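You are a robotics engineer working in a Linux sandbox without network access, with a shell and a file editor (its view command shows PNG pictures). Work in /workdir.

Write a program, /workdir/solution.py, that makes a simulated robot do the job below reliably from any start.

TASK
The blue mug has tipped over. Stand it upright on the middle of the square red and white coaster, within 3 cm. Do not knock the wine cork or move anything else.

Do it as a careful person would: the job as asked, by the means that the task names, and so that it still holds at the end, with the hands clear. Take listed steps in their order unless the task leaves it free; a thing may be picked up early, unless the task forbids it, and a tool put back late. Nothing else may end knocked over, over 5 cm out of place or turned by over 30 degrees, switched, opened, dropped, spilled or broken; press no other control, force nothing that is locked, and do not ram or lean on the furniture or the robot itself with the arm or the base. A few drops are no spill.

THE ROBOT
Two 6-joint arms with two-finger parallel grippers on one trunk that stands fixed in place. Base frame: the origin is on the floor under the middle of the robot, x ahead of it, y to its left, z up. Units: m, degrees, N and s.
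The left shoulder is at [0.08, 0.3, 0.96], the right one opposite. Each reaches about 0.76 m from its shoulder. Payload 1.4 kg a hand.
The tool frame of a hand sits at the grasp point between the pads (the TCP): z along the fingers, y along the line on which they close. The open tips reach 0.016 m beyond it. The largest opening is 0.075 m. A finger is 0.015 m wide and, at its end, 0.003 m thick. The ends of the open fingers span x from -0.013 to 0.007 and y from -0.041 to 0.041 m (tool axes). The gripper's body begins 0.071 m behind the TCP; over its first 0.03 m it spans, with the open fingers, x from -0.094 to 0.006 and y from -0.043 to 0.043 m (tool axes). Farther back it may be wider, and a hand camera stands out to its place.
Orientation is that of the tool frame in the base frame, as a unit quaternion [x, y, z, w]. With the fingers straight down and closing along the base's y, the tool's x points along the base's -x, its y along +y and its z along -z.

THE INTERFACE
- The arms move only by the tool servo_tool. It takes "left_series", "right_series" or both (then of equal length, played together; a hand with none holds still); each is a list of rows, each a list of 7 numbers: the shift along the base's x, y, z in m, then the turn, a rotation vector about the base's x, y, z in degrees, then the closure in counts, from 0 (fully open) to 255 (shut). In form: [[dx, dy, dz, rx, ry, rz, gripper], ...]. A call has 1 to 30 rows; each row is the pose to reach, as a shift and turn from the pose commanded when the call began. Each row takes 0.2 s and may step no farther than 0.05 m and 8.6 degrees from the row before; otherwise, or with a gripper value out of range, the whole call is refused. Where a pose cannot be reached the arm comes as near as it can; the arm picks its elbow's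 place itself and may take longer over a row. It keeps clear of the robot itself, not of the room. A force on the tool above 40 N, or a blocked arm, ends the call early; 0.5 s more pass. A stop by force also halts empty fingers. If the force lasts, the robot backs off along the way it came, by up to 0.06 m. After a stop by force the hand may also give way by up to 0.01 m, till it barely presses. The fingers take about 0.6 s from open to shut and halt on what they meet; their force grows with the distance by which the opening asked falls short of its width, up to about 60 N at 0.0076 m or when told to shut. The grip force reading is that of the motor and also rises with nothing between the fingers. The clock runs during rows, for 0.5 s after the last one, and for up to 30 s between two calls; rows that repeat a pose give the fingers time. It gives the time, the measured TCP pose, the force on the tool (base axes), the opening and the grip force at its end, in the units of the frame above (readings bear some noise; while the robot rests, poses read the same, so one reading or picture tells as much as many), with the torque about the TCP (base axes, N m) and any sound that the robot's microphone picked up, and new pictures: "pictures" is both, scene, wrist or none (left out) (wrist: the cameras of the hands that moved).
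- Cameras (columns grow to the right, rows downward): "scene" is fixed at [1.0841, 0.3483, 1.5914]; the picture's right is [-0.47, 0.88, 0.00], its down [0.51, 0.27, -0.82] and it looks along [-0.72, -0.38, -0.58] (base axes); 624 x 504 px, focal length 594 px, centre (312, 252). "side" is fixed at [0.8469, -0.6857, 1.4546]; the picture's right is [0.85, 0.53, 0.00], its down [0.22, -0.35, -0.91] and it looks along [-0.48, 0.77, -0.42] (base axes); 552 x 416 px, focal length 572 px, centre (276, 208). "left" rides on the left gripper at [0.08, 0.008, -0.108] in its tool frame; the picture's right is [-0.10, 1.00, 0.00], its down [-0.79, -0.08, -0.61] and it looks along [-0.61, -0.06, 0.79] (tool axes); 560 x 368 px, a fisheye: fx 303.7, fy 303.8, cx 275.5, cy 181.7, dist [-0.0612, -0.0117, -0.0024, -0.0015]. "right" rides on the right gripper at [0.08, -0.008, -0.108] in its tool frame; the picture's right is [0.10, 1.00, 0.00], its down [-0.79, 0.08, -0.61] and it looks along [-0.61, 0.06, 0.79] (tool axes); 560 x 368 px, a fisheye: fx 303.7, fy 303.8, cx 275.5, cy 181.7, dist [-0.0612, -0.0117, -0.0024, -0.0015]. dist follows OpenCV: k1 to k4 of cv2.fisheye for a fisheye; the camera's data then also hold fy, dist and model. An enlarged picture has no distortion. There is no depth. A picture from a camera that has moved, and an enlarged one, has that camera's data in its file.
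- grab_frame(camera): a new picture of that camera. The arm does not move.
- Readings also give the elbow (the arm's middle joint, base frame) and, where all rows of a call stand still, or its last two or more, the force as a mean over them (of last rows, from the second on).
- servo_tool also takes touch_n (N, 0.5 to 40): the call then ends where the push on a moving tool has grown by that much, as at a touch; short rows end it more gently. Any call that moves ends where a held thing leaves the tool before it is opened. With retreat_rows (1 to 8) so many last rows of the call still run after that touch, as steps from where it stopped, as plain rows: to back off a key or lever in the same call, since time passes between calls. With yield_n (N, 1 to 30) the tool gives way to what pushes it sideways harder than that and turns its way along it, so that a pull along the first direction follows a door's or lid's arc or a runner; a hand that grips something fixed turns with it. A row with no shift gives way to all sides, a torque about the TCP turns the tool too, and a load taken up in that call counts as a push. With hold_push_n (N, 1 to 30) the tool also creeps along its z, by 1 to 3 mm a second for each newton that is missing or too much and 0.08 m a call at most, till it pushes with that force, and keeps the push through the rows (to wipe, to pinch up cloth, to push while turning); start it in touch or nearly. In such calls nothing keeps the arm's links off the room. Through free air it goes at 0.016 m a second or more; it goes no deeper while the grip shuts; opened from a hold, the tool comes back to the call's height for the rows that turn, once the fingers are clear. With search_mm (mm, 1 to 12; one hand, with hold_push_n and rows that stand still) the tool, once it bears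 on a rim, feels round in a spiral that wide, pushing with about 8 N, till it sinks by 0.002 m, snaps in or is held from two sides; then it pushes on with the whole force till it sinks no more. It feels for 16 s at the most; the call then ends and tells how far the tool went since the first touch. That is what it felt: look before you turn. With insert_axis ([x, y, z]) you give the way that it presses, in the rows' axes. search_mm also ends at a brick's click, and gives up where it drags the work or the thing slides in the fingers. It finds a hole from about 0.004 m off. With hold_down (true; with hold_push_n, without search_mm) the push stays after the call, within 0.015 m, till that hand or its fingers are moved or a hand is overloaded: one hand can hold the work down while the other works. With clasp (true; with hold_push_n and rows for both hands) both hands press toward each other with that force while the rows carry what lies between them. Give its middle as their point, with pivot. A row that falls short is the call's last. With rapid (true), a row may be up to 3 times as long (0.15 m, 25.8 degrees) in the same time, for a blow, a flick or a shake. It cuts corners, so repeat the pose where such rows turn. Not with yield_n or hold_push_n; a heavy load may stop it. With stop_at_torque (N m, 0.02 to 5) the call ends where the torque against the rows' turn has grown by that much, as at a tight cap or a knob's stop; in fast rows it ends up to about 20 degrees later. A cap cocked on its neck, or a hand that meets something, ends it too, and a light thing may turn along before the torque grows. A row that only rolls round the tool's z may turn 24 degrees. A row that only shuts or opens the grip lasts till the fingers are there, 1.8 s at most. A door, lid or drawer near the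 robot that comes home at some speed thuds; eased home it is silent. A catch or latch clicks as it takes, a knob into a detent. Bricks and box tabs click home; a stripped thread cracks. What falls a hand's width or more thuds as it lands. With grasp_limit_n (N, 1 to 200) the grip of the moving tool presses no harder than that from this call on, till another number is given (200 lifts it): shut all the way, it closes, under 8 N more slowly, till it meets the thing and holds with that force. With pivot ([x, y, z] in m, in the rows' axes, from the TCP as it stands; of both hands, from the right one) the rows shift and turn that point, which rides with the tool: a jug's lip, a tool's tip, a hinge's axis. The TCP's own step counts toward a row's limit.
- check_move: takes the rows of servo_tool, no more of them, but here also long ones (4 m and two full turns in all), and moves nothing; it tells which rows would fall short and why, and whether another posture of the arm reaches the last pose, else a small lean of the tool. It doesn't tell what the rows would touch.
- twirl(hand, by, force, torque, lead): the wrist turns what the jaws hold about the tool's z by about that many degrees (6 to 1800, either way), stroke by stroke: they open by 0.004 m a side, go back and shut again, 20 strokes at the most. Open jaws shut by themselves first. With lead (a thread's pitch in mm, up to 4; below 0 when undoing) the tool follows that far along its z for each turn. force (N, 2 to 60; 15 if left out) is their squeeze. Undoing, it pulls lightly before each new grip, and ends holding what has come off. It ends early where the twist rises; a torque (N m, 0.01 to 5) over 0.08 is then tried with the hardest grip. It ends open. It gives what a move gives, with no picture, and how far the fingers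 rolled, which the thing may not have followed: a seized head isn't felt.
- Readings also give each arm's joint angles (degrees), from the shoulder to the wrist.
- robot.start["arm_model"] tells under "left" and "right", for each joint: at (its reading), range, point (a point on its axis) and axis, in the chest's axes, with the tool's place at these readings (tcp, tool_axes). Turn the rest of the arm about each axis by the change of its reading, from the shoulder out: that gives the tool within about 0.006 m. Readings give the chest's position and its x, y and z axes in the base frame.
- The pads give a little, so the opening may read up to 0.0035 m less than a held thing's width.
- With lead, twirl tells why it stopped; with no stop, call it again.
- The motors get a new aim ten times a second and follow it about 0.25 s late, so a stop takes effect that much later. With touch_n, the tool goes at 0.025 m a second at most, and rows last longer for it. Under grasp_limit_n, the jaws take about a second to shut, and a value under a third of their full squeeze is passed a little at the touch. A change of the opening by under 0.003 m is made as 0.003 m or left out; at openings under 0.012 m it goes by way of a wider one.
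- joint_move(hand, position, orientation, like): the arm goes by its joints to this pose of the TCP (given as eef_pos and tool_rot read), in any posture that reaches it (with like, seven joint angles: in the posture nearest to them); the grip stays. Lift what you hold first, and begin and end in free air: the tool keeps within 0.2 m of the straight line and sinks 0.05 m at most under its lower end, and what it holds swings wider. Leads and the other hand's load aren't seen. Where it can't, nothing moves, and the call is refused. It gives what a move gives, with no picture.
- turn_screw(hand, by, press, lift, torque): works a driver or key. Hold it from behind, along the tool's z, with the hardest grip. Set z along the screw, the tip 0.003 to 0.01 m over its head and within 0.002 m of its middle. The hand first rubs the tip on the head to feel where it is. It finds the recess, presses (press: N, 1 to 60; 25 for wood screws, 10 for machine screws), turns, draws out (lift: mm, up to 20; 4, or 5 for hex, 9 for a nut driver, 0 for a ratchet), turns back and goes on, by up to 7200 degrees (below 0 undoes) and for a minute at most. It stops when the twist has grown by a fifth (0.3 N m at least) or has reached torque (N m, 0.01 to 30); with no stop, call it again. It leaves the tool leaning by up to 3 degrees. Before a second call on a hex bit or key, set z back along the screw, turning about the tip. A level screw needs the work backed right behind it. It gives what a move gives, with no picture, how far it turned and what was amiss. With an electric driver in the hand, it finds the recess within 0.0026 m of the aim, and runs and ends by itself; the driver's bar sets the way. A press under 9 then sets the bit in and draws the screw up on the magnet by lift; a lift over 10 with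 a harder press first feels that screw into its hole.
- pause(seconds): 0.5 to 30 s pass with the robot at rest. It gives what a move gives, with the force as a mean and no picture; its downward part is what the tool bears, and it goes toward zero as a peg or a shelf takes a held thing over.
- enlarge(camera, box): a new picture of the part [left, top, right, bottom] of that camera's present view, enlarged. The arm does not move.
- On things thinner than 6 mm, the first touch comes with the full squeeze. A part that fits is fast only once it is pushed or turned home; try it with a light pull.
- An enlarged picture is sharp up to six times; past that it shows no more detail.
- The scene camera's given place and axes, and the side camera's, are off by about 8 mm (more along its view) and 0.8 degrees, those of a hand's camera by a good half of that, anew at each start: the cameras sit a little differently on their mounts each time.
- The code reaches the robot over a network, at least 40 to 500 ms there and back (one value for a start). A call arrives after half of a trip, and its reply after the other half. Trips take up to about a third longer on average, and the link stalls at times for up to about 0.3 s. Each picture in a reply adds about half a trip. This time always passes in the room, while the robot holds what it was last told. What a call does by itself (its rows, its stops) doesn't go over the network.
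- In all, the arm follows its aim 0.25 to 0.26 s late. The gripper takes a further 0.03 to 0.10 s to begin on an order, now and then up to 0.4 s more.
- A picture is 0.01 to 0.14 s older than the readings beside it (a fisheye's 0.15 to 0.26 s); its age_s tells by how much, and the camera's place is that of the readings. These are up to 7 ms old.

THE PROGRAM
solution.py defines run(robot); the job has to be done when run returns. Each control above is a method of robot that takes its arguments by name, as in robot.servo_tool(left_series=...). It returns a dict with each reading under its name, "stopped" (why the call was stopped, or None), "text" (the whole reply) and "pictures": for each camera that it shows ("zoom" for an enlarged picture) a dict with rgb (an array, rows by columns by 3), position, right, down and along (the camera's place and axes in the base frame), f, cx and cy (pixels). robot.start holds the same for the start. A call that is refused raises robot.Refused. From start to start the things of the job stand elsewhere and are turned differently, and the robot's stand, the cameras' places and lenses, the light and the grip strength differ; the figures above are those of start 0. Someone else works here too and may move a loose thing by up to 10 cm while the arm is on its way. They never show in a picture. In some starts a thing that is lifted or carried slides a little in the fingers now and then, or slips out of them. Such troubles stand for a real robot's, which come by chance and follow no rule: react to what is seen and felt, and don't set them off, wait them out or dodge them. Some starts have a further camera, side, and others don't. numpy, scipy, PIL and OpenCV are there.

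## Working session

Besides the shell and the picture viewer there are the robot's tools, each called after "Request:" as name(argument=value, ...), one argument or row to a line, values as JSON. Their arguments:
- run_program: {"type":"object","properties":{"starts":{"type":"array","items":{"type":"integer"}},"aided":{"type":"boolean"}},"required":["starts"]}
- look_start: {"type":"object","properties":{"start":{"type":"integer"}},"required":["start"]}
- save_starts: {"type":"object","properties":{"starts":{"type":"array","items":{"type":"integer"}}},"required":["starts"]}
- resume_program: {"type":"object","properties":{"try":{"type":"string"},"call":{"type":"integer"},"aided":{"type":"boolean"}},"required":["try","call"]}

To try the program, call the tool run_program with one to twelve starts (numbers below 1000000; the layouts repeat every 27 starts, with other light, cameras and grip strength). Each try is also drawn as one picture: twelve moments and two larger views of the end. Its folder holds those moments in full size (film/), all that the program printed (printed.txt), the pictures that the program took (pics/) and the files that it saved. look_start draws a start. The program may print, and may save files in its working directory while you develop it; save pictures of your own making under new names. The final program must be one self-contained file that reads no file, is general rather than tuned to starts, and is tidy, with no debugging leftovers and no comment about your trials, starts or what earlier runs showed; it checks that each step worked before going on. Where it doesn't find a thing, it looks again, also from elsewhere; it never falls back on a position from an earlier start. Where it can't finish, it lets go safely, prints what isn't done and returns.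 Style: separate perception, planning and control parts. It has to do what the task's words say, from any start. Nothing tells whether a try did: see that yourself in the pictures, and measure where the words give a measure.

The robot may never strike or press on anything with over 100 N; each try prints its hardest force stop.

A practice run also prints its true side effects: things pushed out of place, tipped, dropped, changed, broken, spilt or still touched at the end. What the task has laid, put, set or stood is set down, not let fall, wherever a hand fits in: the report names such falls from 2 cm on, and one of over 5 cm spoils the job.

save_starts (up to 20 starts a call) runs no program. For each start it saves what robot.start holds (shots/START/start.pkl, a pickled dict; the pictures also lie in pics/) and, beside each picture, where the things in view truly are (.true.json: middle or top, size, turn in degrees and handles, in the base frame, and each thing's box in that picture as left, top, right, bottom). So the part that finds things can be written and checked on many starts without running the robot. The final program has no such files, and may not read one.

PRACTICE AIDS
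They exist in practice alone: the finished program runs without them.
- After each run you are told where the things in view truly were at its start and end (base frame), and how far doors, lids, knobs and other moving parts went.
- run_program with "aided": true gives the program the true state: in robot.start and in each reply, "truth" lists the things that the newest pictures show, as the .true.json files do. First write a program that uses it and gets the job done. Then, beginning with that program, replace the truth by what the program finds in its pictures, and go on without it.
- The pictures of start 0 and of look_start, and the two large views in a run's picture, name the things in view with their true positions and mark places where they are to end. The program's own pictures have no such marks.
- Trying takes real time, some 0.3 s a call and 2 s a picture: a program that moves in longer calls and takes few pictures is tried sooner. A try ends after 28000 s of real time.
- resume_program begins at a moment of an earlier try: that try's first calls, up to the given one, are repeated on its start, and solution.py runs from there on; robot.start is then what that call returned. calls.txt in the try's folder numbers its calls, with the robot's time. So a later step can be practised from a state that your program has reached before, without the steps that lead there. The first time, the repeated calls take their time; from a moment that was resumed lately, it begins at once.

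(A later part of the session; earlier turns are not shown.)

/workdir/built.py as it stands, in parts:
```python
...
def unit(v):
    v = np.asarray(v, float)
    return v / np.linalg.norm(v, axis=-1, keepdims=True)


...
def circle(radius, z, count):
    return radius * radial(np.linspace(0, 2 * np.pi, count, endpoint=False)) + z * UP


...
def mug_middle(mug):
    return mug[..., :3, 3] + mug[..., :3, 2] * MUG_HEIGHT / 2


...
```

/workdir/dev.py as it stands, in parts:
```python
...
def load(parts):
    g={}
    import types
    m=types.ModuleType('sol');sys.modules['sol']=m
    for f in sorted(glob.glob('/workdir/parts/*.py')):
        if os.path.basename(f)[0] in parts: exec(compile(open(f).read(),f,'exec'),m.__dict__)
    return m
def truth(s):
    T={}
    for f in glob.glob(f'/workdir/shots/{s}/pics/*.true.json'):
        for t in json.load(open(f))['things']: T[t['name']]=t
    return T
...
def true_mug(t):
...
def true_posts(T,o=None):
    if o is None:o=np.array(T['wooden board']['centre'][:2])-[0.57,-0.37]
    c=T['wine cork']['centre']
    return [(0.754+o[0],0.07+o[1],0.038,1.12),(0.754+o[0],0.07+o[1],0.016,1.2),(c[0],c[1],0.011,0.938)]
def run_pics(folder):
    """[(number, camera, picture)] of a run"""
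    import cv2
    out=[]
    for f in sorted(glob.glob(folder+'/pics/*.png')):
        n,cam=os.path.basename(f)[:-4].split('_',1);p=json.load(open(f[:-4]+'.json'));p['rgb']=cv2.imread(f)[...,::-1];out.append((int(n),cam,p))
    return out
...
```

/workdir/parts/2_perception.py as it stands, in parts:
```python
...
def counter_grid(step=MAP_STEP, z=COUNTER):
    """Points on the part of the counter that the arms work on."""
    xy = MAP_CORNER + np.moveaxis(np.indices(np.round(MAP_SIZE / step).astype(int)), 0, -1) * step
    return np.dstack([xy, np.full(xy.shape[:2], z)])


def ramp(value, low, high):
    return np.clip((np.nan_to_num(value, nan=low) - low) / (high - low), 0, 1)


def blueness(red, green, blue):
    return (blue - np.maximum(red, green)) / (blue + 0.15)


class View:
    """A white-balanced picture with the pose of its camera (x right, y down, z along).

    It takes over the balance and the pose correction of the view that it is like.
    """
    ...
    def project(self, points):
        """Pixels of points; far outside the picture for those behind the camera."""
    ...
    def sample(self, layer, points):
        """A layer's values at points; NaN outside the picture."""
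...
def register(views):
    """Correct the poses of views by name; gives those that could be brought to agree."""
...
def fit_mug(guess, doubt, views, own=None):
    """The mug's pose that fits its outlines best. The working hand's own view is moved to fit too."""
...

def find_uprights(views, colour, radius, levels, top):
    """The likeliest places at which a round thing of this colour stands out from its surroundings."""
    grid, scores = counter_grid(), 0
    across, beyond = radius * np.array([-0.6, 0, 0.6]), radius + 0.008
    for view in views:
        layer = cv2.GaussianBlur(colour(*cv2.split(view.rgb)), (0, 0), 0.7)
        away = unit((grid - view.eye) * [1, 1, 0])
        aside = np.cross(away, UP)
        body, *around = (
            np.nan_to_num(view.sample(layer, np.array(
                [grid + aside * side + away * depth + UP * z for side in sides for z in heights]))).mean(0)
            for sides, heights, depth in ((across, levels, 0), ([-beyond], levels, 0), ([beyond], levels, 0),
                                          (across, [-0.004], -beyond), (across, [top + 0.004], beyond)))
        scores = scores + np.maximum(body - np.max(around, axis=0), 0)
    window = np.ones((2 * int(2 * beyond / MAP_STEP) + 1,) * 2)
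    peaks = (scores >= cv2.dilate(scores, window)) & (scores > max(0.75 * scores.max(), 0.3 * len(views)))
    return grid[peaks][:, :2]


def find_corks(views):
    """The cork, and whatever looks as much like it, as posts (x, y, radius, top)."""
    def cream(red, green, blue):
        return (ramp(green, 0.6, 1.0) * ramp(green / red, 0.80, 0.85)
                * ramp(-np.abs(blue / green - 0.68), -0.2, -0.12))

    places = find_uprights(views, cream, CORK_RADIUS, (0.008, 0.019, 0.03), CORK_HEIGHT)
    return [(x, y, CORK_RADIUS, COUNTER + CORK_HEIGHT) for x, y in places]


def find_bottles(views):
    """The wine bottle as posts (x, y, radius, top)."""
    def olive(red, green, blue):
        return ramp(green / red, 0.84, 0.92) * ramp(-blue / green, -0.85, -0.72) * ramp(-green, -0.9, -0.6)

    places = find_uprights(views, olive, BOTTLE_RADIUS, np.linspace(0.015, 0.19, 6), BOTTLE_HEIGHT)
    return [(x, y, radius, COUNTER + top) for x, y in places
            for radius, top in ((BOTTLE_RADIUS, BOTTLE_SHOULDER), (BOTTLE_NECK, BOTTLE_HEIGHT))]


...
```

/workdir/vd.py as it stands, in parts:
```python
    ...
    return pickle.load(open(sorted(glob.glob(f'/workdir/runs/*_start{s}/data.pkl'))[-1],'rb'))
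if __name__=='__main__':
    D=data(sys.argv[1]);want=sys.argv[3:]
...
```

Request:
run_program(
  starts=[23,26,30,38,39,40,41,42],
  aided=true,
)

```text
start 23: the program ran to its end; ended at 94 s after 80 calls; force stops 0; side effects: none; picture: runs/012_start23/film.png
truly, at the start (base frame, m): mug middle [0.668, -0.093, 0.931], turned -8.0 degrees; coaster middle [0.538, 0.097, 0.901], turned 101.0 degrees; wine cork middle [0.679, 0.151, 0.919], turned -28.0 degrees; lemon middle [0.612, -0.31, 0.95], turned -112.0 degrees; wooden board middle [0.62, -0.37, 0.911], turned -90.0 degrees; lime middle [0.627, -0.45, 0.945], turned -62.0 degrees; serving drawer middle [0.676, -0.186, 0.761], slid to 0.0 (shut 0.0, open 0.4); wooden spoon middle [0.752, 0.35, 0.908], turned 92.0 degrees; bar drawer middle [0.676, 0.5, 0.762], slid to 0.0 (shut 0.0, open 0.4)
truly, at the end (base frame, m): mug middle [0.556, 0.092, 0.949], turned -24.0 degrees; coaster middle [0.538, 0.097, 0.901], turned 101.0 degrees; wine cork middle [0.679, 0.151, 0.919], turned -28.0 degrees; lemon middle [0.612, -0.31, 0.95], turned -112.0 degrees
truly, parts that move: serving drawer slides from 0 (shut) to 400 (open) mm: 0 at the start, 0 to 0 on the way, 0 at the end; bar drawer slides from 0 (shut) to 400 (open) mm: 0 at the start, 0 to 0 on the way, 0 at the end; corkscrew worm turns from 0 (shut) to 90 (open) degrees: -0 at the start, -0 to -0 on the way, -0 at the end; corkscrew lever turns from 0 (shut) to 130 (open) degrees: 0 at the start, 0 to 0 on the way, 0 at the end
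The mug stands on the middle of the coaster.
RESULT axis [1, 3] worst 19 tilt 0 surveys 2

start 26: the program ran to its end; ended at 133 s after 122 calls; force stops 0; side effects: none; picture: runs/012_start26/film.png
truly, at the start (base frame, m): mug middle [0.618, -0.093, 0.931], turned -8.0 degrees; coaster middle [0.486, 0.22, 0.901], turned 47.0 degrees; wine cork middle [0.599, 0.335, 0.919], turned -15.0 degrees; lemon middle [0.562, -0.31, 0.95], turned -112.0 degrees; wooden board middle [0.57, -0.37, 0.911], turned -90.0 degrees; lime middle [0.577, -0.45, 0.945], turned -62.0 degrees; serving drawer middle [0.626, -0.185, 0.761], slid to 0.0 (shut 0.0, open 0.4); bar drawer middle [0.626, 0.5, 0.762], slid to 0.0 (shut 0.0, open 0.4); wooden spoon middle [0.702, 0.35, 0.908], turned 92.0 degrees
truly, at the end (base frame, m): mug middle [0.498, 0.219, 0.949], turned 14.0 degrees; coaster middle [0.486, 0.22, 0.901], turned 47.0 degrees; wine cork middle [0.599, 0.335, 0.919], turned -15.0 degrees; lemon middle [0.562, -0.31, 0.95], turned -112.0 degrees; wooden board middle [0.57, -0.37, 0.911], turned -90.0 degrees
truly, parts that move: serving drawer slides from 0 (shut) to 400 (open) mm: 0 at the start, 0 to 0 on the way, 0 at the end; bar drawer slides from 0 (shut) to 400 (open) mm: 0 at the start, 0 to 0 on the way, 0 at the end; corkscrew worm turns from 0 (shut) to 90 (open) degrees: -0 at the start, -0 to -0 on the way, -0 at the end; corkscrew lever turns from 0 (shut) to 130 (open) degrees: 0 at the start, 0 to 0 on the way, 0 at the end
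   reach failed t0 #17 true [594, -138] h1 tilt89 err [5, -1, 0] [0, 0, 0] cerr [4, 0] bias [0, 0, 0, 0, 0, 0] open 48.0/0N room 50/123
   reach failed t0 #29 true [594, -138] h1 tilt89 err [6, 0, 0] [0, 1, 0] cerr [4, 0] bias [0, 0, 0, 0, 0, 0] open 48.0/0N room 190/123
   reach failed t0 #44 true [594, -138] h1 tilt89 err [6, 0, 0] [0, 1, 0] cerr [4, 0] bias [0, 0, 0, 0, 0, 0] open 48.0/0N room 49/123
The mug stands on the middle of the coaster.
RESULT axis [-6, -6] worst 12 tilt 0 surveys 5

start 30: the program ran to its end; ended at 75 s after 86 calls; force stops 0; side effects: none; picture: runs/012_start30/film.png
truly, at the start (base frame, m): mug middle [0.618, -0.093, 0.931], turned -8.0 degrees; coaster middle [0.462, 0.35, 0.901], turned 137.0 degrees; wine cork middle [0.63, 0.513, 0.919], turned -48.0 degrees; lemon middle [0.562, -0.31, 0.95], turned -112.0 degrees; wooden board middle [0.57, -0.37, 0.911], turned -90.0 degrees; lime middle [0.577, -0.45, 0.945], turned -62.0 degrees; serving drawer middle [0.626, -0.185, 0.761], slid to 0.0 (shut 0.0, open 0.4); bar drawer middle [0.626, 0.5, 0.762], slid to 0.0 (shut 0.0, open 0.4); wooden spoon middle [0.702, 0.35, 0.908], turned 92.0 degrees
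truly, at the end (base frame, m): mug middle [0.472, 0.357, 0.949], turned 34.0 degrees; coaster middle [0.462, 0.35, 0.901], turned 137.0 degrees; wine cork middle [0.63, 0.513, 0.919], turned -48.0 degrees; lemon middle [0.562, -0.31, 0.95], turned -112.0 degrees
truly, parts that move: serving drawer slides from 0 (shut) to 400 (open) mm: 0 at the start, 0 to 0 on the way, 0 at the end; bar drawer slides from 0 (shut) to 400 (open) mm: 0 at the start, 0 to 0 on the way, 0 at the end; corkscrew worm turns from 0 (shut) to 90 (open) degrees: -0 at the start, -0 to -0 on the way, -0 at the end; corkscrew lever turns from 0 (shut) to 130 (open) degrees: 0 at the start, 0 to 0 on the way, 0 at the end
The mug stands on the middle of the coaster.
RESULT axis [-6, -4] worst 12 tilt 0 surveys 2

start 38: the program ran to its end; ended at 81 s after 70 calls; force stops 0; side effects: none; picture: runs/012_start38/film.png
truly, at the start (base frame, m): mug middle [0.56, -0.087, 0.931], turned -11.0 degrees; coaster middle [0.538, -0.011, 0.901], turned 16.0 degrees; wine cork middle [0.546, 0.297, 0.919], turned 15.0 degrees; lemon middle [0.512, -0.31, 0.95], turned -112.0 degrees; wooden board middle [0.52, -0.37, 0.911], turned -90.0 degrees; lime middle [0.527, -0.45, 0.945], turned -62.0 degrees; serving drawer middle [0.576, -0.185, 0.761], slid to 0.0 (shut 0.0, open 0.4); wooden spoon middle [0.652, 0.35, 0.908], turned 92.0 degrees; bar drawer middle [0.576, 0.5, 0.762], slid to 0.0 (shut 0.0, open 0.4)
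truly, at the end (base frame, m): mug middle [0.55, -0.017, 0.949], turned -30.0 degrees; coaster middle [0.538, -0.011, 0.901], turned 16.0 degrees; wine cork middle [0.546, 0.297, 0.919], turned 15.0 degrees; lemon middle [0.512, -0.31, 0.95], turned -112.0 degrees; wooden board middle [0.52, -0.37, 0.911], turned -90.0 degrees; lime middle [0.527, -0.45, 0.945], turned -62.0 degrees; red wine bottle middle [0.704, 0.07, 1.049], turned -102.0 degrees
truly, parts that move: serving drawer slides from 0 (shut) to 400 (open) mm: 0 at the start, 0 to 0 on the way, 0 at the end; bar drawer slides from 0 (shut) to 400 (open) mm: 0 at the start, 0 to 0 on the way, 0 at the end; corkscrew worm turns from 0 (shut) to 90 (open) degrees: -0 at the start, -0 to -0 on the way, -0 at the end; corkscrew lever turns from 0 (shut) to 130 (open) degrees: 0 at the start, 0 to 0 on the way, 0 at the end
The mug stands on the middle of the coaster.
RESULT axis [-4, 4] worst 13 tilt 0 surveys 2

start 39: the program ran to its end; ended at 69 s after 77 calls; force stops 0; side effects: none; picture: runs/012_start39/film.png
truly, at the start (base frame, m): mug middle [0.668, -0.043, 0.931], turned -8.0 degrees; coaster middle [0.506, 0.069, 0.901], turned -5.0 degrees; wine cork middle [0.594, 0.31, 0.919], turned 94.0 degrees; wooden board middle [0.62, -0.32, 0.911], turned -90.0 degrees; lemon middle [0.612, -0.26, 0.95], turned -112.0 degrees; lime middle [0.627, -0.4, 0.945], turned -62.0 degrees; serving drawer middle [0.676, -0.135, 0.761], slid to 0.0 (shut 0.0, open 0.4); wooden spoon middle [0.752, 0.4, 0.908], turned 92.0 degrees; bar drawer middle [0.676, 0.55, 0.762], slid to 0.0 (shut 0.0, open 0.4)
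truly, at the end (base frame, m): mug middle [0.517, 0.07, 0.949], turned -9.0 degrees; coaster middle [0.506, 0.069, 0.901], turned -5.0 degrees; wine cork middle [0.594, 0.31, 0.919], turned 94.0 degrees; lemon middle [0.612, -0.26, 0.95], turned -112.0 degrees; wooden board middle [0.62, -0.32, 0.911], turned -90.0 degrees
truly, parts that move: serving drawer slides from 0 (shut) to 400 (open) mm: 0 at the start, 0 to 0 on the way, 0 at the end; bar drawer slides from 0 (shut) to 400 (open) mm: 0 at the start, 0 to 0 on the way, 0 at the end; corkscrew worm turns from 0 (shut) to 90 (open) degrees: -0 at the start, -0 to -0 on the way, -0 at the end; corkscrew lever turns from 0 (shut) to 130 (open) degrees: 0 at the start, 0 to 0 on the way, 0 at the end
The mug stands on the middle of the coaster.
RESULT axis [-8, 4] worst 11 tilt 0 surveys 2

start 40: the program ran to its end; ended at 71 s after 76 calls; force stops 0; side effects: none; picture: runs/012_start40/film.png
truly, at the start (base frame, m): mug middle [0.618, -0.093, 0.931], turned -8.0 degrees; coaster middle [0.619, 0.064, 0.901], turned 78.0 degrees; wine cork middle [0.6, 0.277, 0.919], turned -15.0 degrees; lemon middle [0.562, -0.31, 0.95], turned -112.0 degrees; wooden board middle [0.57, -0.37, 0.911], turned -90.0 degrees; lime middle [0.577, -0.45, 0.945], turned -62.0 degrees; serving drawer middle [0.626, -0.185, 0.761], slid to 0.0 (shut 0.0, open 0.4); bar drawer middle [0.626, 0.5, 0.762], slid to 0.0 (shut 0.0, open 0.4); wooden spoon middle [0.702, 0.35, 0.908], turned 92.0 degrees
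truly, at the end (base frame, m): mug middle [0.632, 0.058, 0.949], turned -38.0 degrees; coaster middle [0.619, 0.064, 0.901], turned 78.0 degrees; wine cork middle [0.6, 0.277, 0.919], turned -15.0 degrees; lemon middle [0.562, -0.31, 0.95], turned -112.0 degrees; wooden board middle [0.57, -0.37, 0.911], turned -90.0 degrees; lime middle [0.577, -0.45, 0.945], turned -62.0 degrees
truly, parts that move: serving drawer slides from 0 (shut) to 400 (open) mm: 0 at the start, 0 to 0 on the way, 0 at the end; bar drawer slides from 0 (shut) to 400 (open) mm: 0 at the start, 0 to 0 on the way, 0 at the end; corkscrew worm turns from 0 (shut) to 90 (open) degrees: -0 at the start, -0 to -0 on the way, -0 at the end; corkscrew lever turns from 0 (shut) to 130 (open) degrees: 0 at the start, 0 to 0 on the way, 0 at the end
The mug stands on the middle of the coaster.
RESULT axis [-2, 6] worst 14 tilt 0 surveys 2

start 41: the program ran to its end; ended at 70 s after 69 calls; force stops 0; side effects: none; picture: runs/012_start41/film.png
truly, at the start (base frame, m): mug middle [0.568, -0.093, 0.931], turned -8.0 degrees; coaster middle [0.439, 0.07, 0.901], turned 29.0 degrees; wine cork middle [0.531, 0.196, 0.919], turned 118.0 degrees; lemon middle [0.512, -0.31, 0.95], turned -112.0 degrees; wooden board middle [0.52, -0.37, 0.911], turned -90.0 degrees; lime middle [0.527, -0.45, 0.945], turned -62.0 degrees; serving drawer middle [0.576, -0.185, 0.761], slid to 0.0 (shut 0.0, open 0.4); wooden spoon middle [0.652, 0.35, 0.908], turned 92.0 degrees; bar drawer middle [0.576, 0.5, 0.762], slid to 0.0 (shut 0.0, open 0.4)
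truly, at the end (base frame, m): mug middle [0.451, 0.066, 0.949], turned -22.0 degrees; coaster middle [0.439, 0.07, 0.901], turned 30.0 degrees; wine cork middle [0.531, 0.196, 0.919], turned 118.0 degrees; lemon middle [0.512, -0.31, 0.95], turned -112.0 degrees; wooden board middle [0.52, -0.37, 0.911], turned -90.0 degrees; lime middle [0.527, -0.45, 0.945], turned -62.0 degrees
truly, parts that move: serving drawer slides from 0 (shut) to 400 (open) mm: 0 at the start, 0 to 0 on the way, 0 at the end; bar drawer slides from 0 (shut) to 400 (open) mm: 0 at the start, 0 to 0 on the way, 0 at the end; corkscrew worm turns from 0 (shut) to 90 (open) degrees: -0 at the start, -0 to -0 on the way, -0 at the end; corkscrew lever turns from 0 (shut) to 130 (open) degrees: 0 at the start, 0 to 0 on the way, 0 at the end
The mug stands on the middle of the coaster.
RESULT axis [-6, 3] worst 13 tilt 0 surveys 2

start 42: the program ran to its end; ended at 76 s after 77 calls; force stops 0; side effects: none; picture: runs/012_start42/film.png
truly, at the start (base frame, m): mug middle [0.618, -0.093, 0.931], turned -8.0 degrees; coaster middle [0.458, 0.062, 0.901], turned 93.0 degrees; wine cork middle [0.621, 0.199, 0.919], turned -87.0 degrees; lemon middle [0.562, -0.31, 0.95], turned -112.0 degrees; wooden board middle [0.57, -0.37, 0.911], turned -90.0 degrees; lime middle [0.577, -0.45, 0.945], turned -62.0 degrees; serving drawer middle [0.626, -0.185, 0.761], slid to 0.0 (shut 0.0, open 0.4); bar drawer middle [0.626, 0.5, 0.762], slid to 0.0 (shut 0.0, open 0.4); wooden spoon middle [0.702, 0.35, 0.908], turned 92.0 degrees
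truly, at the end (base frame, m): mug middle [0.472, 0.057, 0.949], turned -8.0 degrees; coaster middle [0.458, 0.062, 0.901], turned 93.0 degrees; wine cork middle [0.621, 0.199, 0.919], turned -87.0 degrees; lemon middle [0.562, -0.31, 0.95], turned -112.0 degrees; wooden board middle [0.57, -0.37, 0.911], turned -90.0 degrees
truly, parts that move: serving drawer slides from 0 (shut) to 400 (open) mm: 0 at the start, 0 to 0 on the way, 0 at the end; bar drawer slides from 0 (shut) to 400 (open) mm: 0 at the start, 0 to 0 on the way, 0 at the end; corkscrew worm turns from 0 (shut) to 90 (open) degrees: -0 at the start, -0 to -0 on the way, -0 at the end; corkscrew lever turns from 0 (shut) to 130 (open) degrees: 0 at the start, 0 to 0 on the way, 0 at the end
The mug stands on the middle of the coaster.
RESULT axis [-5, -2] worst 15 tilt 0 surveys 2
```

```bash
cd /workdir && cat > t_cork2.py <<'E'
from dev import *
import cv2
S=load('0123')
def replay(folder,s,hide=()):
    P=[p for p in run_pics(folder) if p[0]>0];i=0;T=truth(s);c=np.array(T['wine cork']['centre'][:2])
    while i<len(P):
        grp=[P[i]];i+=1
        while i<len(P) and P[i][1]!='scene':grp.append(P[i]);i+=1
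        cams=[g[1] for g in grp]
        if cams[-2:]==['left','right'] and len(cams)>2:
            known={cam:S.View(p) for n,cam,p in grp if cam not in hide};V=S.register(known);kind='survey'
        else: V={cam:S.View(p,known[cam]) for n,cam,p in grp if cam!='left' and cam not in hide};kind='watch'
        yield grp[0][0],kind,V,c
if __name__=='__main__':
  ims=[]
  for n,kind,V,c in replay('runs/012_start26',26):
    if n>50:break
    corks=S.find_corks(list(V.values()));print(n,kind,list(V),[(np.array(k[:2])*1000).round().tolist() for k in corks])
    for k in corks:
        if np.linalg.norm(k[:2]-c)>0.03 and len(ims)<3:
            row=[]
            for v in V.values():
                im=np.clip(v.rgb/v.gain,0,255).astype(np.uint8)[...,::-1].copy();u=v.project(np.array([k[0],k[1],0.92]));cv2.circle(im,tuple(int(x) for x in u),12,(0,255,0),1);row.append(cv2.resize(im,(480,360)))
            ims.append(np.hstack(row[:2]))
  cv2.imwrite('v/a.png',np.vstack(ims))
E
python3 t_cork2.py
```

```text
6 survey ['scene', 'left', 'right'] [[608.0, 336.0]]
11 watch ['scene', 'right'] [[616.0, 352.0], [792.0, -100.0]]
14 watch ['scene', 'right'] [[472.0, 556.0], [612.0, 348.0], [668.0, 240.0], [792.0, -100.0]]
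19 watch ['scene', 'right'] [[536.0, -168.0], [680.0, 76.0], [792.0, -100.0]]
25 survey ['scene', 'left', 'right'] [[608.0, 340.0]]
30 watch ['scene', 'right'] [[612.0, 344.0], [792.0, -100.0]]
33 watch ['scene', 'right'] [[468.0, 540.0], [608.0, 340.0], [668.0, 240.0], [684.0, 84.0], [792.0, -100.0]]
39 survey ['scene', 'left', 'right'] [[608.0, 340.0]]
44 watch ['scene', 'right'] [[612.0, 344.0], [668.0, 240.0], [792.0, -100.0]]
47 watch ['scene', 'right'] [[468.0, 540.0], [536.0, -168.0], [616.0, 352.0], [668.0, 240.0], [792.0, -100.0]]
50 watch ['scene', 'right'] [[536.0, -168.0], [684.0, 80.0], [792.0, -100.0]]
```

View /workdir/v/a.png

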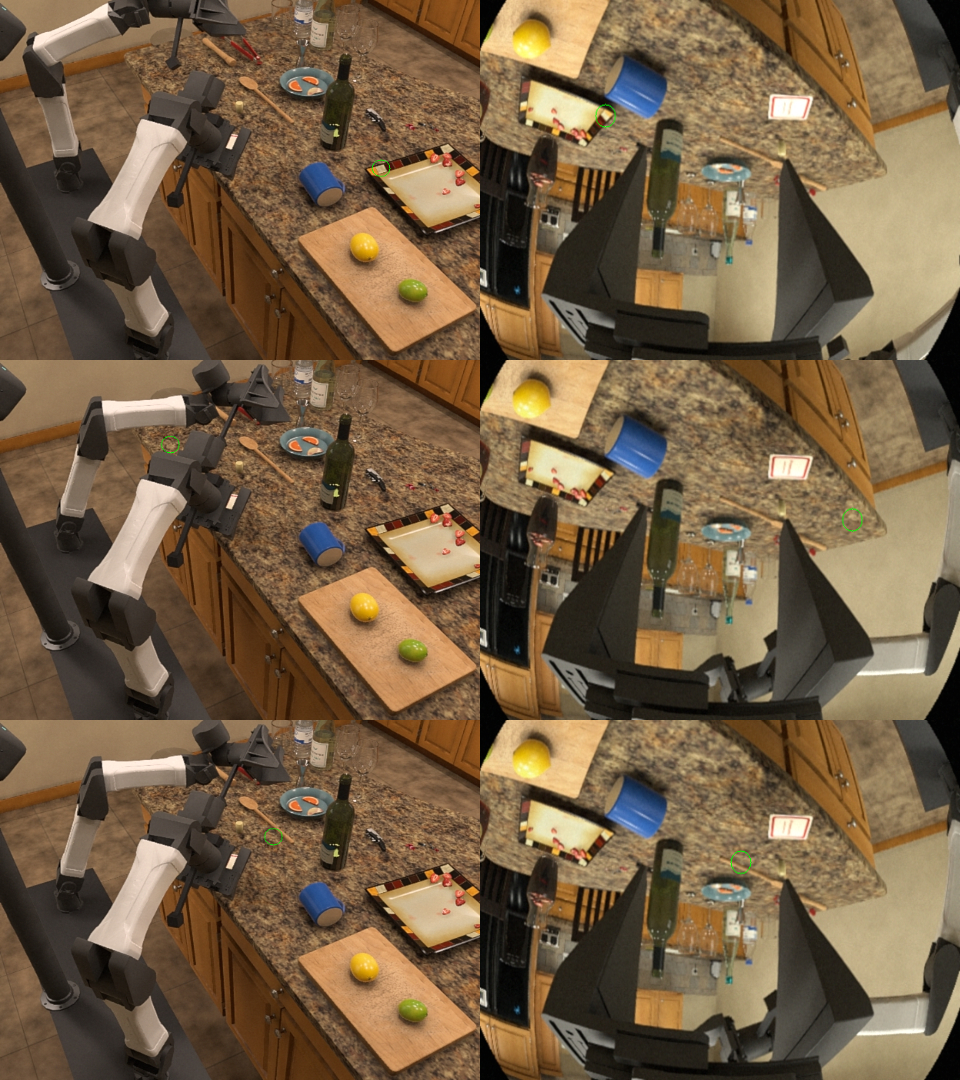

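```bash
cd /workdir && cat > mk_surveys.py <<'E'
"""cache of the registered first surveys of aided runs"""
from dev import *
S=load('012');out=pickle.load(open('v/surveys.pkl','rb')) if os.path.exists('v/surveys.pkl') else {}
for f in sorted(glob.glob('runs/0[1-9]*_start*')):
    if f in out or not os.path.exists(f+'/log.pkl'):continue
    T=pickle.load(open(f+'/log.pkl','rb'))[0][4]
    if not T:continue
    P=[p for p in run_pics(f) if p[0]>0];pics={}
    for n,c,p in P:
        pics[c]=p
        if c=='right':break
    V=S.register({c:S.View(p) for c,p in pics.items()});out[f]=({c:(pics[c],v.pose) for c,v in V.items()},T)
pickle.dump(out,open('v/surveys.pkl','wb'));print(len(out))
E
python3 mk_surveys.py; cat > t_cork3.py <<'E'
from dev import *
import cv2
S=load('012');D=pickle.load(open('v/surveys.pkl','rb'));tiles=[]
def views(V):
    o={}
    for c,(p,T) in V.items():o[c]=S.View(p);o[c].pose=T
    return o
if __name__=='__main__':
  for f,(V,T) in D.items():
    c=np.array(T['wine cork']['centre']);row=[]
    for cam in('scene','side','left','right'):
        if cam not in V:row.append(np.zeros((80,80,3),np.uint8));continue
        v=views(V)[cam];u=v.project(c);im=cv2.getRectSubPix(v.rgb,(40,40),tuple(float(x) for x in u));row.append(cv2.resize(np.clip(im[...,::-1]*130,0,255).astype(np.uint8),(80,80),interpolation=cv2.INTER_NEAREST))
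    tiles.append(np.vstack(row))
  tiles+=[tiles[0]*0]*(-len(tiles)%12)
  cv2.imwrite('v/a.png',np.vstack([np.hstack(tiles[i:i+12]) for i in range(0,len(tiles),12)]))
E
python3 t_cork3.py
```

```text
23
```

View /workdir/v/a.png

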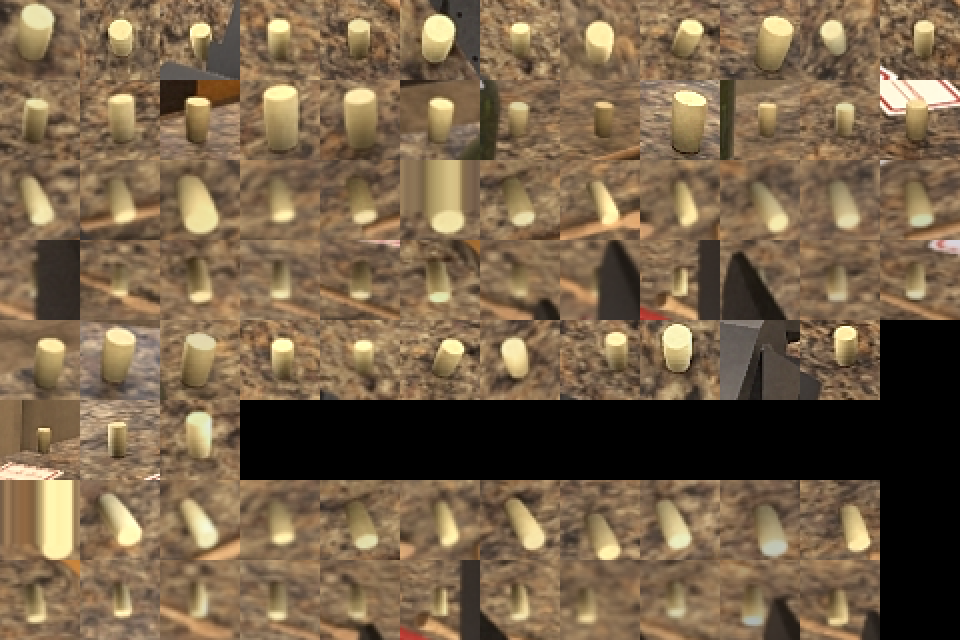

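```bash
cd /workdir && cat > t_cork4.py <<'E'
from t_cork3 import *
A=[];B=[]
for f,(V,T) in D.items():
    c=np.array(T['wine cork']['centre'])
    for cam,v in views(V).items():
        a=v.sample(cv2.GaussianBlur(v.rgb,(0,0),.7),c+np.outer([-.008,0,.008,.018],S.UP))
        if np.isfinite(a).all() and a[:,1].mean()>.55:A.append(a)
        b=v.sample(cv2.GaussianBlur(v.rgb,(0,0),.7),c+S.circle(0.05,-.019,30));B.append(b[np.isfinite(b[:,0])])
A=np.log(np.vstack(A));B=np.log(np.vstack(B))
F=lambda X:np.c_[X[:,1]-X[:,0],X[:,2]-X[:,1],X[:,1]]
for X in(A,B):print(np.percentile(F(X),[5,25,50,75,95],axis=0).T)
B=F(B);B=B[np.abs(B-np.median(B,0)).max(1)<.4];A=F(A);w=np.linalg.solve(np.cov(B.T)+np.cov(A.T)*.3,A.mean(0)-B.mean(0));w/=w[0];print(w,np.percentile(A@w,[5,25,50,75,95]),np.percentile(B@w,[5,25,50,75,95]))
E
python3 t_cork4.py
```

```text
[[-0.2069 -0.157  -0.1325 -0.1037 -0.0442]
 [-0.4755 -0.4267 -0.3691 -0.3114 -0.2624]
 [-0.2719 -0.0135  0.1879  0.4839  0.6293]]
[[-0.2656 -0.2286 -0.2068 -0.1857 -0.11  ]
 [-0.3914 -0.3153 -0.284  -0.2531 -0.16  ]
 [-0.7118 -0.2881 -0.1492 -0.0309  0.1863]]
[ 1.     -0.5439 -0.0032] [0.0247 0.0615 0.0747 0.0863 0.1064] [-0.0984 -0.0739 -0.057  -0.039   0.0058]
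```

```bash
cd /workdir && cat > t_cork5.py <<'E'
from t_cork3 import *
def cream(r,g,b):
    y=np.log(g/r)-0.55*np.log(b/g)
    return S.ramp(-np.abs(y-0.08),-0.11,-0.04)*S.ramp(g,0.4,0.65)
def old(red,green,blue):return (S.ramp(green, 0.6, 1.0) * S.ramp(green / red, 0.80, 0.85)* S.ramp(-np.abs(blue / green - 0.68), -0.2, -0.12))
def score(view,colour,radius=.011,levels=(.008,.019,.03),top=.038):
    grid=S.counter_grid();across,beyond=radius*np.array([-.6,0,.6]),radius+.008
    layer=cv2.GaussianBlur(colour(*cv2.split(view.rgb)),(0,0),.7);away=S.unit((grid-view.eye)*[1,1,0]);aside=np.cross(away,S.UP)
    body,*around=(np.nan_to_num(view.sample(layer,np.array([grid+aside*s+away*d+S.UP*z for s in ss for z in hs]))).mean(0) for ss,hs,d in((across,levels,0),([-beyond],levels,0),([beyond],levels,0),(across,[-.004],-beyond),(across,[top+.004],beyond)))
    return np.maximum(body-np.max(around,0),0)
g=S.counter_grid()[...,:2]
for f,(V,T) in D.items():
    c=np.array(T['wine cork']['centre'][:2]);d=np.linalg.norm(g-c,axis=-1);o=f[5:]
    for col in(old,cream):
        sc={k:score(v,col) for k,v in views(V).items()};o+=' ||'
        for cams in(sc,[k for k in sc if k!='side'],['scene','right']):
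            s=sum(sc[k] for k in cams);fl=s*(d>.04);i=np.unravel_index(fl.argmax(),fl.shape);o+=' %.1f/%.1f'%(s[d<.025].max(),fl.max())
        if col is cream:o+=' %s'%(g[i]*1000).round()+' off %d'%(d.ravel()[sum(sc.values()).argmax()]*1000)
    print(o)
E
python3 t_cork5.py
```

```text
010_start0 || 1.5/0.7 1.5/0.7 0.8/0.6 || 2.9/0.9 2.2/0.9 1.2/0.7 [764.  60.] off 6
010_start2 || 2.3/0.6 1.8/0.5 1.1/0.5 || 3.5/1.1 2.7/1.0 1.7/0.8 [732. 120.] off 2
010_start4 || 1.3/1.3 1.3/1.3 1.1/1.1 || 3.1/0.9 2.4/0.9 1.9/0.8 [ 916. -324.] off 2
011_start23 || 2.4/0.6 1.6/0.6 1.5/0.6 || 3.7/0.8 2.8/0.8 1.8/0.7 [876. 436.] off 1
011_start24 || 2.3/0.8 1.7/0.7 1.3/0.7 || 3.7/0.8 2.8/0.6 1.8/0.6 [804. 360.] off 2
011_start25 || 2.0/0.7 1.6/0.6 1.4/0.5 || 2.9/0.9 2.1/0.9 1.8/0.9 [736.  80.] off 2
011_start26 || 1.7/0.9 1.2/0.8 0.9/0.8 || 3.5/0.7 2.6/0.7 1.8/0.6 [788. -92.] off 3
011_start28 || 1.4/1.1 1.4/0.9 0.7/0.8 || 3.1/0.9 2.3/0.9 1.3/0.7 [808. 452.] off 5
011_start30 || 1.8/0.9 1.6/0.9 1.0/0.9 || 3.5/0.9 2.7/0.9 1.8/0.9 [ 748. -172.] off 3
011_start32 || 1.4/0.6 1.4/0.5 0.8/0.5 || 2.9/0.7 2.1/0.7 1.1/0.6 [772. 420.] off 6
011_start33 || 2.7/1.0 2.2/1.0 1.4/1.0 || 3.8/1.1 2.9/0.9 1.9/0.5 [852. 396.] off 7
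011_start34 || 2.2/1.0 1.9/0.8 1.4/0.8 || 3.7/0.9 2.9/0.6 1.9/0.6 [796. -92.] off 5
011_start35 || 1.3/0.5 1.1/0.5 1.1/0.5 || 2.5/0.8 1.8/0.7 1.8/0.5 [768.  76.] off 8
011_start36 || 1.8/0.9 1.7/0.9 1.3/0.9 || 3.8/1.0 2.9/0.8 1.9/0.6 [ 748. -124.] off 2
011_start37 || 1.7/0.6 1.2/0.6 1.0/0.5 || 3.1/0.9 2.4/0.9 1.5/0.6 [ 916. -372.] off 2
012_start23 || 1.6/0.7 1.6/0.7 1.4/0.7 || 2.8/0.7 2.8/0.7 1.8/0.7 [880. 432.] off 5
012_start26 || 1.3/0.7 1.3/0.7 0.9/0.7 || 2.5/0.8 2.5/0.8 1.7/0.6 [792. -96.] off 5
012_start30 || 1.5/0.9 1.5/0.9 0.9/0.9 || 2.6/1.0 2.6/1.0 1.7/1.0 [776.  76.] off 7
012_start38 || 1.7/1.1 1.7/1.1 1.2/0.8 || 2.7/0.8 2.7/0.8 1.8/0.6 [ 324. -120.] off 3
012_start39 || 1.6/1.0 1.6/1.0 1.1/0.9 || 2.6/0.7 2.6/0.7 1.7/0.6 [632. 328.] off 18
012_start40 || 1.2/0.9 1.2/0.9 0.9/0.7 || 2.2/0.8 2.2/0.8 1.5/0.8 [732.  60.] off 9
012_start41 || 1.2/0.9 1.2/0.9 0.5/0.7 || 1.9/0.7 1.9/0.7 1.0/0.6 [876. 348.] off 13
012_start42 || 2.1/1.0 2.1/1.0 1.3/1.0 || 2.8/0.8 2.8/0.8 1.9/0.8 [652. 228.] off 19
```

```bash
cd /workdir && cat > t_bot.py <<'E'
exec(open('t_cork5.py').read().split("for f,(V,T)")[0])
def olive(red, green, blue):return S.ramp(green / red, 0.84, 0.92) * S.ramp(-blue / green, -0.85, -0.72) * S.ramp(-green, -0.9, -0.6)
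def olive2(r,g,b):return S.ramp(np.log(g/r)-0.55*np.log(b/g),0.0,0.1)*S.ramp(-g,-0.9,-0.6)
for f,(V,T) in D.items():
    c=np.array(true_posts(dict(T,**truth(int(f.split('start')[1])%27)))[0][:2]);d=np.linalg.norm(g-c,axis=-1);o=f[5:]
    for col in(olive,olive2):
        sc={k:score(v,col,.038,np.linspace(.015,.19,6),.3) for k,v in views(V).items()};o+=' ||'
        for cams in(sc,[k for k in sc if k!='side']):
            s=sum(sc[k] for k in cams);fl=s*(d>.09);o+=' %.1f/%.1f off %d'%(s[d<.04].max(),fl.max(),d.ravel()[s.argmax()]*1000)
    print(o)
E
python3 t_bot.py
```

```text
010_start0 || 1.8/0.7 off 2 1.2/0.7 off 10 || 2.5/0.8 off 2 1.8/0.8 off 15
010_start2 || 2.2/0.7 off 2 1.6/0.7 off 2 || 2.7/0.9 off 7 2.0/0.7 off 10
010_start4 || 1.8/0.7 off 10 1.2/0.6 off 9 || 2.3/0.8 off 4 1.6/0.7 off 8
011_start23 || 1.8/0.8 off 7 1.3/0.8 off 33 || 2.2/0.9 off 6 1.6/0.8 off 12
011_start24 || 2.3/0.7 off 2 1.6/0.7 off 2 || 3.0/0.8 off 7 2.2/0.8 off 10
011_start25 || 2.0/0.7 off 6 1.4/0.7 off 2 || 2.6/0.8 off 6 1.9/0.8 off 2
011_start26 || 2.2/0.8 off 6 1.5/0.6 off 10 || 2.8/0.8 off 6 2.1/0.8 off 6
011_start28 || 2.2/0.7 off 2 1.5/0.6 off 2 || 2.6/0.7 off 4 1.8/0.7 off 4
011_start30 || 1.5/0.6 off 10 0.9/0.4 off 14 || 1.7/0.6 off 10 1.3/0.6 off 14
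011_start32 || 1.8/0.8 off 6 1.2/0.6 off 6 || 2.2/0.8 off 6 1.6/0.6 off 12
011_start33 || 1.8/0.7 off 6 1.1/0.6 off 7 || 2.4/0.8 off 10 1.6/0.8 off 10
011_start34 || 2.1/0.7 off 10 1.6/0.7 off 8 || 2.6/0.9 off 10 1.9/0.9 off 10
011_start35 || 2.1/1.0 off 2 1.5/0.6 off 11 || 2.9/0.9 off 2 2.0/0.8 off 2
011_start36 || 2.2/0.8 off 4 1.5/0.7 off 18 || 2.5/0.9 off 10 2.0/0.9 off 18
011_start37 || 2.0/0.7 off 5 1.4/0.7 off 3 || 2.5/0.8 off 3 1.8/0.7 off 3
012_start23 || 1.2/0.8 off 20 1.2/0.8 off 20 || 1.6/0.8 off 4 1.6/0.8 off 4
012_start26 || 1.5/0.7 off 10 1.5/0.7 off 10 || 2.0/0.7 off 8 2.0/0.7 off 8
012_start30 || 0.9/0.5 off 14 0.9/0.5 off 14 || 1.3/0.6 off 14 1.3/0.6 off 14
012_start38 || 1.1/0.7 off 7 1.1/0.7 off 7 || 1.6/0.8 off 7 1.6/0.8 off 7
012_start39 || 1.2/0.7 off 20 1.2/0.7 off 20 || 1.9/0.8 off 28 1.9/0.8 off 28
012_start40 || 1.2/0.6 off 6 1.2/0.6 off 6 || 1.7/0.7 off 11 1.7/0.7 off 11
012_start41 || 1.2/1.1 off 51 1.2/1.1 off 51 || 1.6/1.0 off 24 1.6/1.0 off 24
012_start42 || 1.2/0.8 off 40 1.2/0.8 off 40 || 1.6/0.8 off 2 1.6/0.8 off 2
```

```bash
cd /workdir && python3 - <<'E'
exec(open('/workdir/edit.py').read()) if False else None
open('edit.py','w').write('''def sub(path,old,new):
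    s=open(path).read();assert s.count(old)==1,(path,old,s.count(old));open(path,'w').write(s.replace(old,new))
def cut(path,a,b,new):
    s=open(path).read();i=s.index(a);j=s.index(b,i) if b else len(s);open(path,'w').write(s[:i]+new+s[j:])
G,P,L,C,J=('parts/'+n+'.py' for n in('1_geometry','2_perception','3_planning','4_control','5_task'))
''')
from edit import *
sub(P,'''    return (blue - np.maximum(red, green)) / (blue + 0.15)
''','''    return (blue - np.maximum(red, green)) / (blue + 0.15)


def yellowness(red, green, blue):
    """Below zero for the granite's browns and greys, above for cork and green glass."""
    return np.log(green / red) - 0.55 * np.log(blue / green)
''')
sub(P,'''"""The likeliest places at which a round thing of this colour stands out from its surroundings."""''','''"""The likeliest places at which two views or more show a round thing of this colour stand out."""''')
sub(P,"radius * np.array([-0.6, 0, 0.6]), radius + 0.008","(radius - 0.005) * np.array([-1, 0, 1]), radius + 0.008")
sub(P,"max(0.75 * scores.max(), 0.3 * len(views))","max(0.75 * scores.max(), 1.15)")
cut(P,"        return (ramp(green, 0.6, 1.0)","\n    places","        return ramp(-np.abs(yellowness(red, green, blue) - 0.08), -0.11, -0.04) * ramp(green, 0.4, 0.65)\n")
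cut(P,"        return ramp(green / red, 0.84","\n    places","        return ramp(yellowness(red, green, blue), 0.0, 0.1) * ramp(-green, -0.9, -0.6)\n")
E
cat > t_posts.py <<'E'
from t_cork3 import *
import time
mm=lambda v:(np.asarray(v)*1000).round().astype(int).tolist()
for f,(V,T) in D.items():
    tp=true_posts(dict(T,**truth(int(f.split('start')[1])%27)));o=f[5:];M=true_mug(T['mug'])
    for hide in((),('side',)):
        vs=[v for c,v in views(V).items() if c not in hide];e=(S.mug_middle(S.fit_mug(M,S.AT_REST,vs))-S.mug_middle(M))[:2]
        o+=' || mug %s bottle %s cork %s'%(mm(e),[mm(np.subtract(b[:2],tp[0][:2])-e) for b in S.find_bottles(vs)[::2]],[mm(np.subtract(b[:2],tp[2][:2])-e) for b in S.find_corks(vs)])
    print(o.replace(', ',','))
E
python3 t_posts.py
```

```text
010_start0 || mug [-1,0] bottle [[3,2]] cork [[1,-5]] || mug [-2,-1] bottle [[-12,-9]] cork [[6,-4]]
010_start2 || mug [0,6] bottle [[-2,-2]] cork [[-2,-7]] || mug [0,6] bottle [[-6,2]] cork [[-2,-7]]
010_start4 || mug [0,-2] bottle [[0,-4]] cork [[1,0]] || mug [0,-2] bottle [] cork [[1,0]]
011_start23 || mug [0,2] bottle [[0,0]] cork [[1,-1]] || mug [-1,1] bottle [[1,1]] cork [[2,0]]
011_start24 || mug [3,5] bottle [[-5,-5]] cork [[-5,-4]] || mug [3,5] bottle [[3,3]] cork [[-5,-4]]
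011_start25 || mug [3,1] bottle [[-1,-3]] cork [[-2,-3]] || mug [3,0] bottle [[-1,-2]] cork [[2,2]]
011_start26 || mug [1,-1] bottle [[-3,-1]] cork [[0,-2]] || mug [1,-1] bottle [[1,-1]] cork [[-4,-2]]
011_start28 || mug [3,4] bottle [[-1,0]] cork [[2,-1]] || mug [3,4] bottle [[-1,0]] cork [[2,-1]]
011_start30 || mug [2,4] bottle [] cork [[0,-1]] || mug [2,4] bottle [] cork [[0,-1]]
011_start32 || mug [8,3] bottle [[-4,3]] cork [[-5,3]] || mug [8,3] bottle [] cork [[-5,3]]
011_start33 || mug [6,2] bottle [[-2,0]] cork [[1,-1]] || mug [6,2] bottle [[-2,0]] cork [[1,-1]]
011_start34 || mug [6,-1] bottle [[0,-1]] cork [[-3,-3]] || mug [6,-1] bottle [[-4,-5]] cork [[-3,-3]]
011_start35 || mug [9,2] bottle [[-3,0]] cork [[-2,3]] || mug [9,2] bottle [[-3,0]] cork [[-2,3]]
011_start36 || mug [1,1] bottle [[-15,-5]] cork [[-3,-2]] || mug [0,1] bottle [[-14,-5]] cork [[-2,-2]]
011_start37 || mug [1,-3] bottle [[-1,-1]] cork [[1,2]] || mug [1,-3] bottle [[-1,-1]] cork [[1,2]]
012_start23 || mug [2,0] bottle [[-2,-2]] cork [[3,1]] || mug [2,0] bottle [[-2,-2]] cork [[3,1]]
012_start26 || mug [5,-1] bottle [[-7,-5]] cork [[0,2]] || mug [5,-1] bottle [[-7,-5]] cork [[0,2]]
012_start30 || mug [2,5] bottle [] cork [[4,2]] || mug [2,5] bottle [] cork [[4,2]]
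012_start38 || mug [3,-1] bottle [[1,-1]] cork [[-1,4]] || mug [3,-1] bottle [[1,-1]] cork [[-1,4]]
012_start39 || mug [13,-6] bottle [[3,-6]] cork [[5,4]] || mug [13,-6] bottle [[3,-6]] cork [[5,4]]
012_start40 || mug [2,-4] bottle [] cork [[-2,-1]] || mug [2,-4] bottle [] cork [[-2,-1]]
012_start41 || mug [11,2] bottle [[13,8]] cork [[2,2]] || mug [11,2] bottle [[13,8]] cork [[2,2]]
012_start42 || mug [12,7] bottle [[6,-1]] cork [[3,6]] || mug [12,7] bottle [[6,-1]] cork [[3,6]]
```

```bash
cd /workdir && cat > t_bot.py <<'E'
from t_cork3 import *
g=S.counter_grid()[...,:2]
def score(view,layer,half,beyond,levels,top=.3,ends=True):
    grid=S.counter_grid();across=half*np.array([-1,-.5,0,.5,1]);away=S.unit((grid-view.eye)*[1,1,0]);aside=np.cross(away,S.UP)
    body,*around=(np.nan_to_num(view.sample(layer,np.array([grid+aside*s+away*d+S.UP*z for s in ss for z in hs]))).mean(0) for ss,hs,d in((across,levels,0),([-beyond],levels,0),([beyond],levels,0),(across,[-.004],-beyond),(across,[top+.004],beyond)))
    return np.maximum(body-np.max(around,0),0)
cols={'a':lambda r,g,b:S.ramp(S.yellowness(r,g,b),0,.1)*S.ramp(-g,-.9,-.6),
      'b':lambda r,g,b:S.ramp(S.yellowness(r,g,b),-.02,.06)*S.ramp(-g,-1.1,-.8),
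      'c':lambda r,g,b:S.ramp(np.log(g/r),-.17,-.09)*S.ramp(-g,-1.1,-.8)}
R={}
for f,(V,T) in D.items():
    c=np.array(true_posts(dict(T,**truth(int(f.split('start')[1])%27)))[0][:2]);vs=views(V);M=true_mug(T['mug']);c=c+(S.mug_middle(S.fit_mug(M,S.AT_REST,list(vs.values())))-S.mug_middle(M))[:2];d=np.linalg.norm(g-c,axis=-1)
    for k,col in cols.items():
      lay={n:cv2.GaussianBlur(col(*cv2.split(v.rgb)),(0,0),.7) for n,v in vs.items() if n!='side'}
      for half,bey in((.024,.046),(.031,.046)):
        s=sum(score(vs[n],l,half,bey,np.linspace(.015,.19,6)) for n,l in lay.items())
        w=np.maximum(s-.85*s.max(),0)*(np.linalg.norm(g-g.reshape(-1,2)[s.argmax()],axis=-1)<.05);cen=(g*w[...,None]).sum((0,1))/w.sum()
        R.setdefault((k,half),[]).append((s[d<.04].max(),(s*(d>.09)).max(),d.ravel()[s.argmax()]*1000,np.linalg.norm(cen-c)*1000))
for k,r in R.items():r=np.array(r);print(k,'true min %.2f med %.2f false max %.2f ratio %.2f off med %d max %d centroid med %d max %d'%(r[:,0].min(),np.median(r[:,0]),r[:,1].max(),(r[:,1]/r[:,0]).max(),np.median(r[:,2]),r[:,2].max(),np.median(r[:,3]),r[:,3].max()))
E
python3 t_bot.py
```

```text
('a', 0.024) true min 1.16 med 1.74 false max 0.89 ratio 0.53 off med 9 max 32 centroid med 5 max 27
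('a', 0.031) true min 1.10 med 1.57 false max 0.84 ratio 0.57 off med 6 max 18 centroid med 4 max 26
('b', 0.024) true min 1.26 med 1.83 false max 0.86 ratio 0.55 off med 9 max 32 centroid med 5 max 27
('b', 0.031) true min 1.20 med 1.63 false max 0.82 ratio 0.57 off med 4 max 21 centroid med 3 max 21
('c', 0.024) true min 0.59 med 1.45 false max 0.82 ratio 0.72 off med 6 max 18 centroid med 5 max 18
('c', 0.031) true min 0.59 med 1.15 false max 0.81 ratio 0.85 off med 8 max 31 centroid med 6 max 26
```

```bash
cd /workdir && python3 - <<'E'
from edit import *
sub(P,"def find_uprights(views, colour, radius, levels, top):","def find_uprights(views, colour, radius, levels, top, least):")
sub(P,'''"""The likeliest places at which two views or more show a round thing of this colour stand out."""''','''"""The likeliest places at which a round thing of this colour stands out; each view scores up to 1."""''')
sub(P,"(radius - 0.005) * np.array([-1, 0, 1]), radius + 0.008","(radius - 0.006) * np.linspace(-1, 1, 5), radius + 0.008")
sub(P,"max(0.75 * scores.max(), 1.15)","max(0.75 * scores.max(), least)")
sub(P,"(0.008, 0.019, 0.03), CORK_HEIGHT)","(0.008, 0.019, 0.03), CORK_HEIGHT, 1.2)")
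sub(P,"0.19, 6), BOTTLE_HEIGHT)","0.19, 6), BOTTLE_HEIGHT, 0.95)")
sub(P,"ramp(yellowness(red, green, blue), 0.0, 0.1) * ramp(-green, -0.9, -0.6)","ramp(yellowness(red, green, blue), -0.02, 0.06) * ramp(-green, -1.1, -0.8)")
E
python3 t_posts.py | cut -d'|' -f1,5 | awk '{printf "%s%s",$0,(NR%2?"   ":"\n")}'; cat > t_refresh.py <<'E'
from t_cork2 import *
import time
for f in sorted(glob.glob('runs/012_start*'))+['runs/011_start26','runs/011_start36']:
    s=int(f.split('start')[1]);bad=[];seen=0;tot=0;t=0
    for n,kind,V,c in replay(f,s%27):
        if kind=='survey' or len(V)<2:continue
        t0=time.time();K=S.find_corks(list(V.values()));t+=time.time()-t0;tot+=1
        for k in K:
            if np.linalg.norm(k[:2]-c)>.035:bad.append((n,(np.array(k[:2])*1000).round().tolist()))
            else:seen+=1
    print(f,seen,tot,bad,'%.2f s'%(t/tot))
E
python3 t_refresh.py
```

```text
010_start0 | mug [-2,-1] bottle [[-12,-9]] cork [[6,-4]]   010_start2 | mug [0,6] bottle [[-2,-6]] cork [[-2,-7]]
010_start4 | mug [0,-2] bottle [[-8,-8]] cork [[1,4]]   011_start23 | mug [-1,1] bottle [[5,1]] cork [[2,0]]
011_start24 | mug [3,5] bottle [[-9,-5]] cork [[-5,-4]]   011_start25 | mug [3,0] bottle [[-1,-2]] cork [[2,2]]
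011_start26 | mug [1,-1] bottle [[-3,-1]] cork [[-4,-2]]   011_start28 | mug [3,4] bottle [[-1,-4]] cork [[2,-1]]
011_start30 | mug [2,4] bottle [[0,-2]] cork [[0,-1]]   011_start32 | mug [8,3] bottle [[-8,3]] cork [[-5,3]]
011_start33 | mug [6,2] bottle [[-2,0]] cork [[1,-1]]   011_start34 | mug [6,-1] bottle [[0,-1]] cork [[-3,-3]]
011_start35 | mug [9,2] bottle [[-3,0]] cork [[2,3]]   011_start36 | mug [0,1] bottle [[-18,-1]] cork [[-2,-2]]
011_start37 | mug [1,-3] bottle [[-1,-1]] cork [[1,2]]   012_start23 | mug [2,0] bottle [[-2,-2]] cork [[3,1]]
012_start26 | mug [5,-1] bottle [[-3,-1]] cork [[0,-2]]   012_start30 | mug [2,5] bottle [[0,1]] cork [[4,2]]
012_start38 | mug [3,-1] bottle [[5,-1]] cork [[-1,0]]   012_start39 | mug [13,-6] bottle [[3,-6]] cork [[5,4]]
012_start40 | mug [2,-4] bottle [[-4,-2]] cork [[-6,-5]]   012_start41 | mug [11,2] bottle [[17,8]] cork [[2,2]]
012_start42 | mug [12,7] bottle [[6,-1]] cork [[3,6]]   runs/012_start23 8 17 [] 0.19 s
runs/012_start26 11 24 [] 0.19 s
runs/012_start30 10 18 [] 0.18 s
runs/012_start38 8 14 [] 0.18 s
runs/012_start39 5 16 [] 0.19 s
runs/012_start40 9 15 [] 0.19 s
runs/012_start41 0 14 [] 0.19 s
runs/012_start42 4 16 [] 0.19 s
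runs/011_start26 30 33 [] 0.29 s
runs/011_start36 16 16 [] 0.26 s
```

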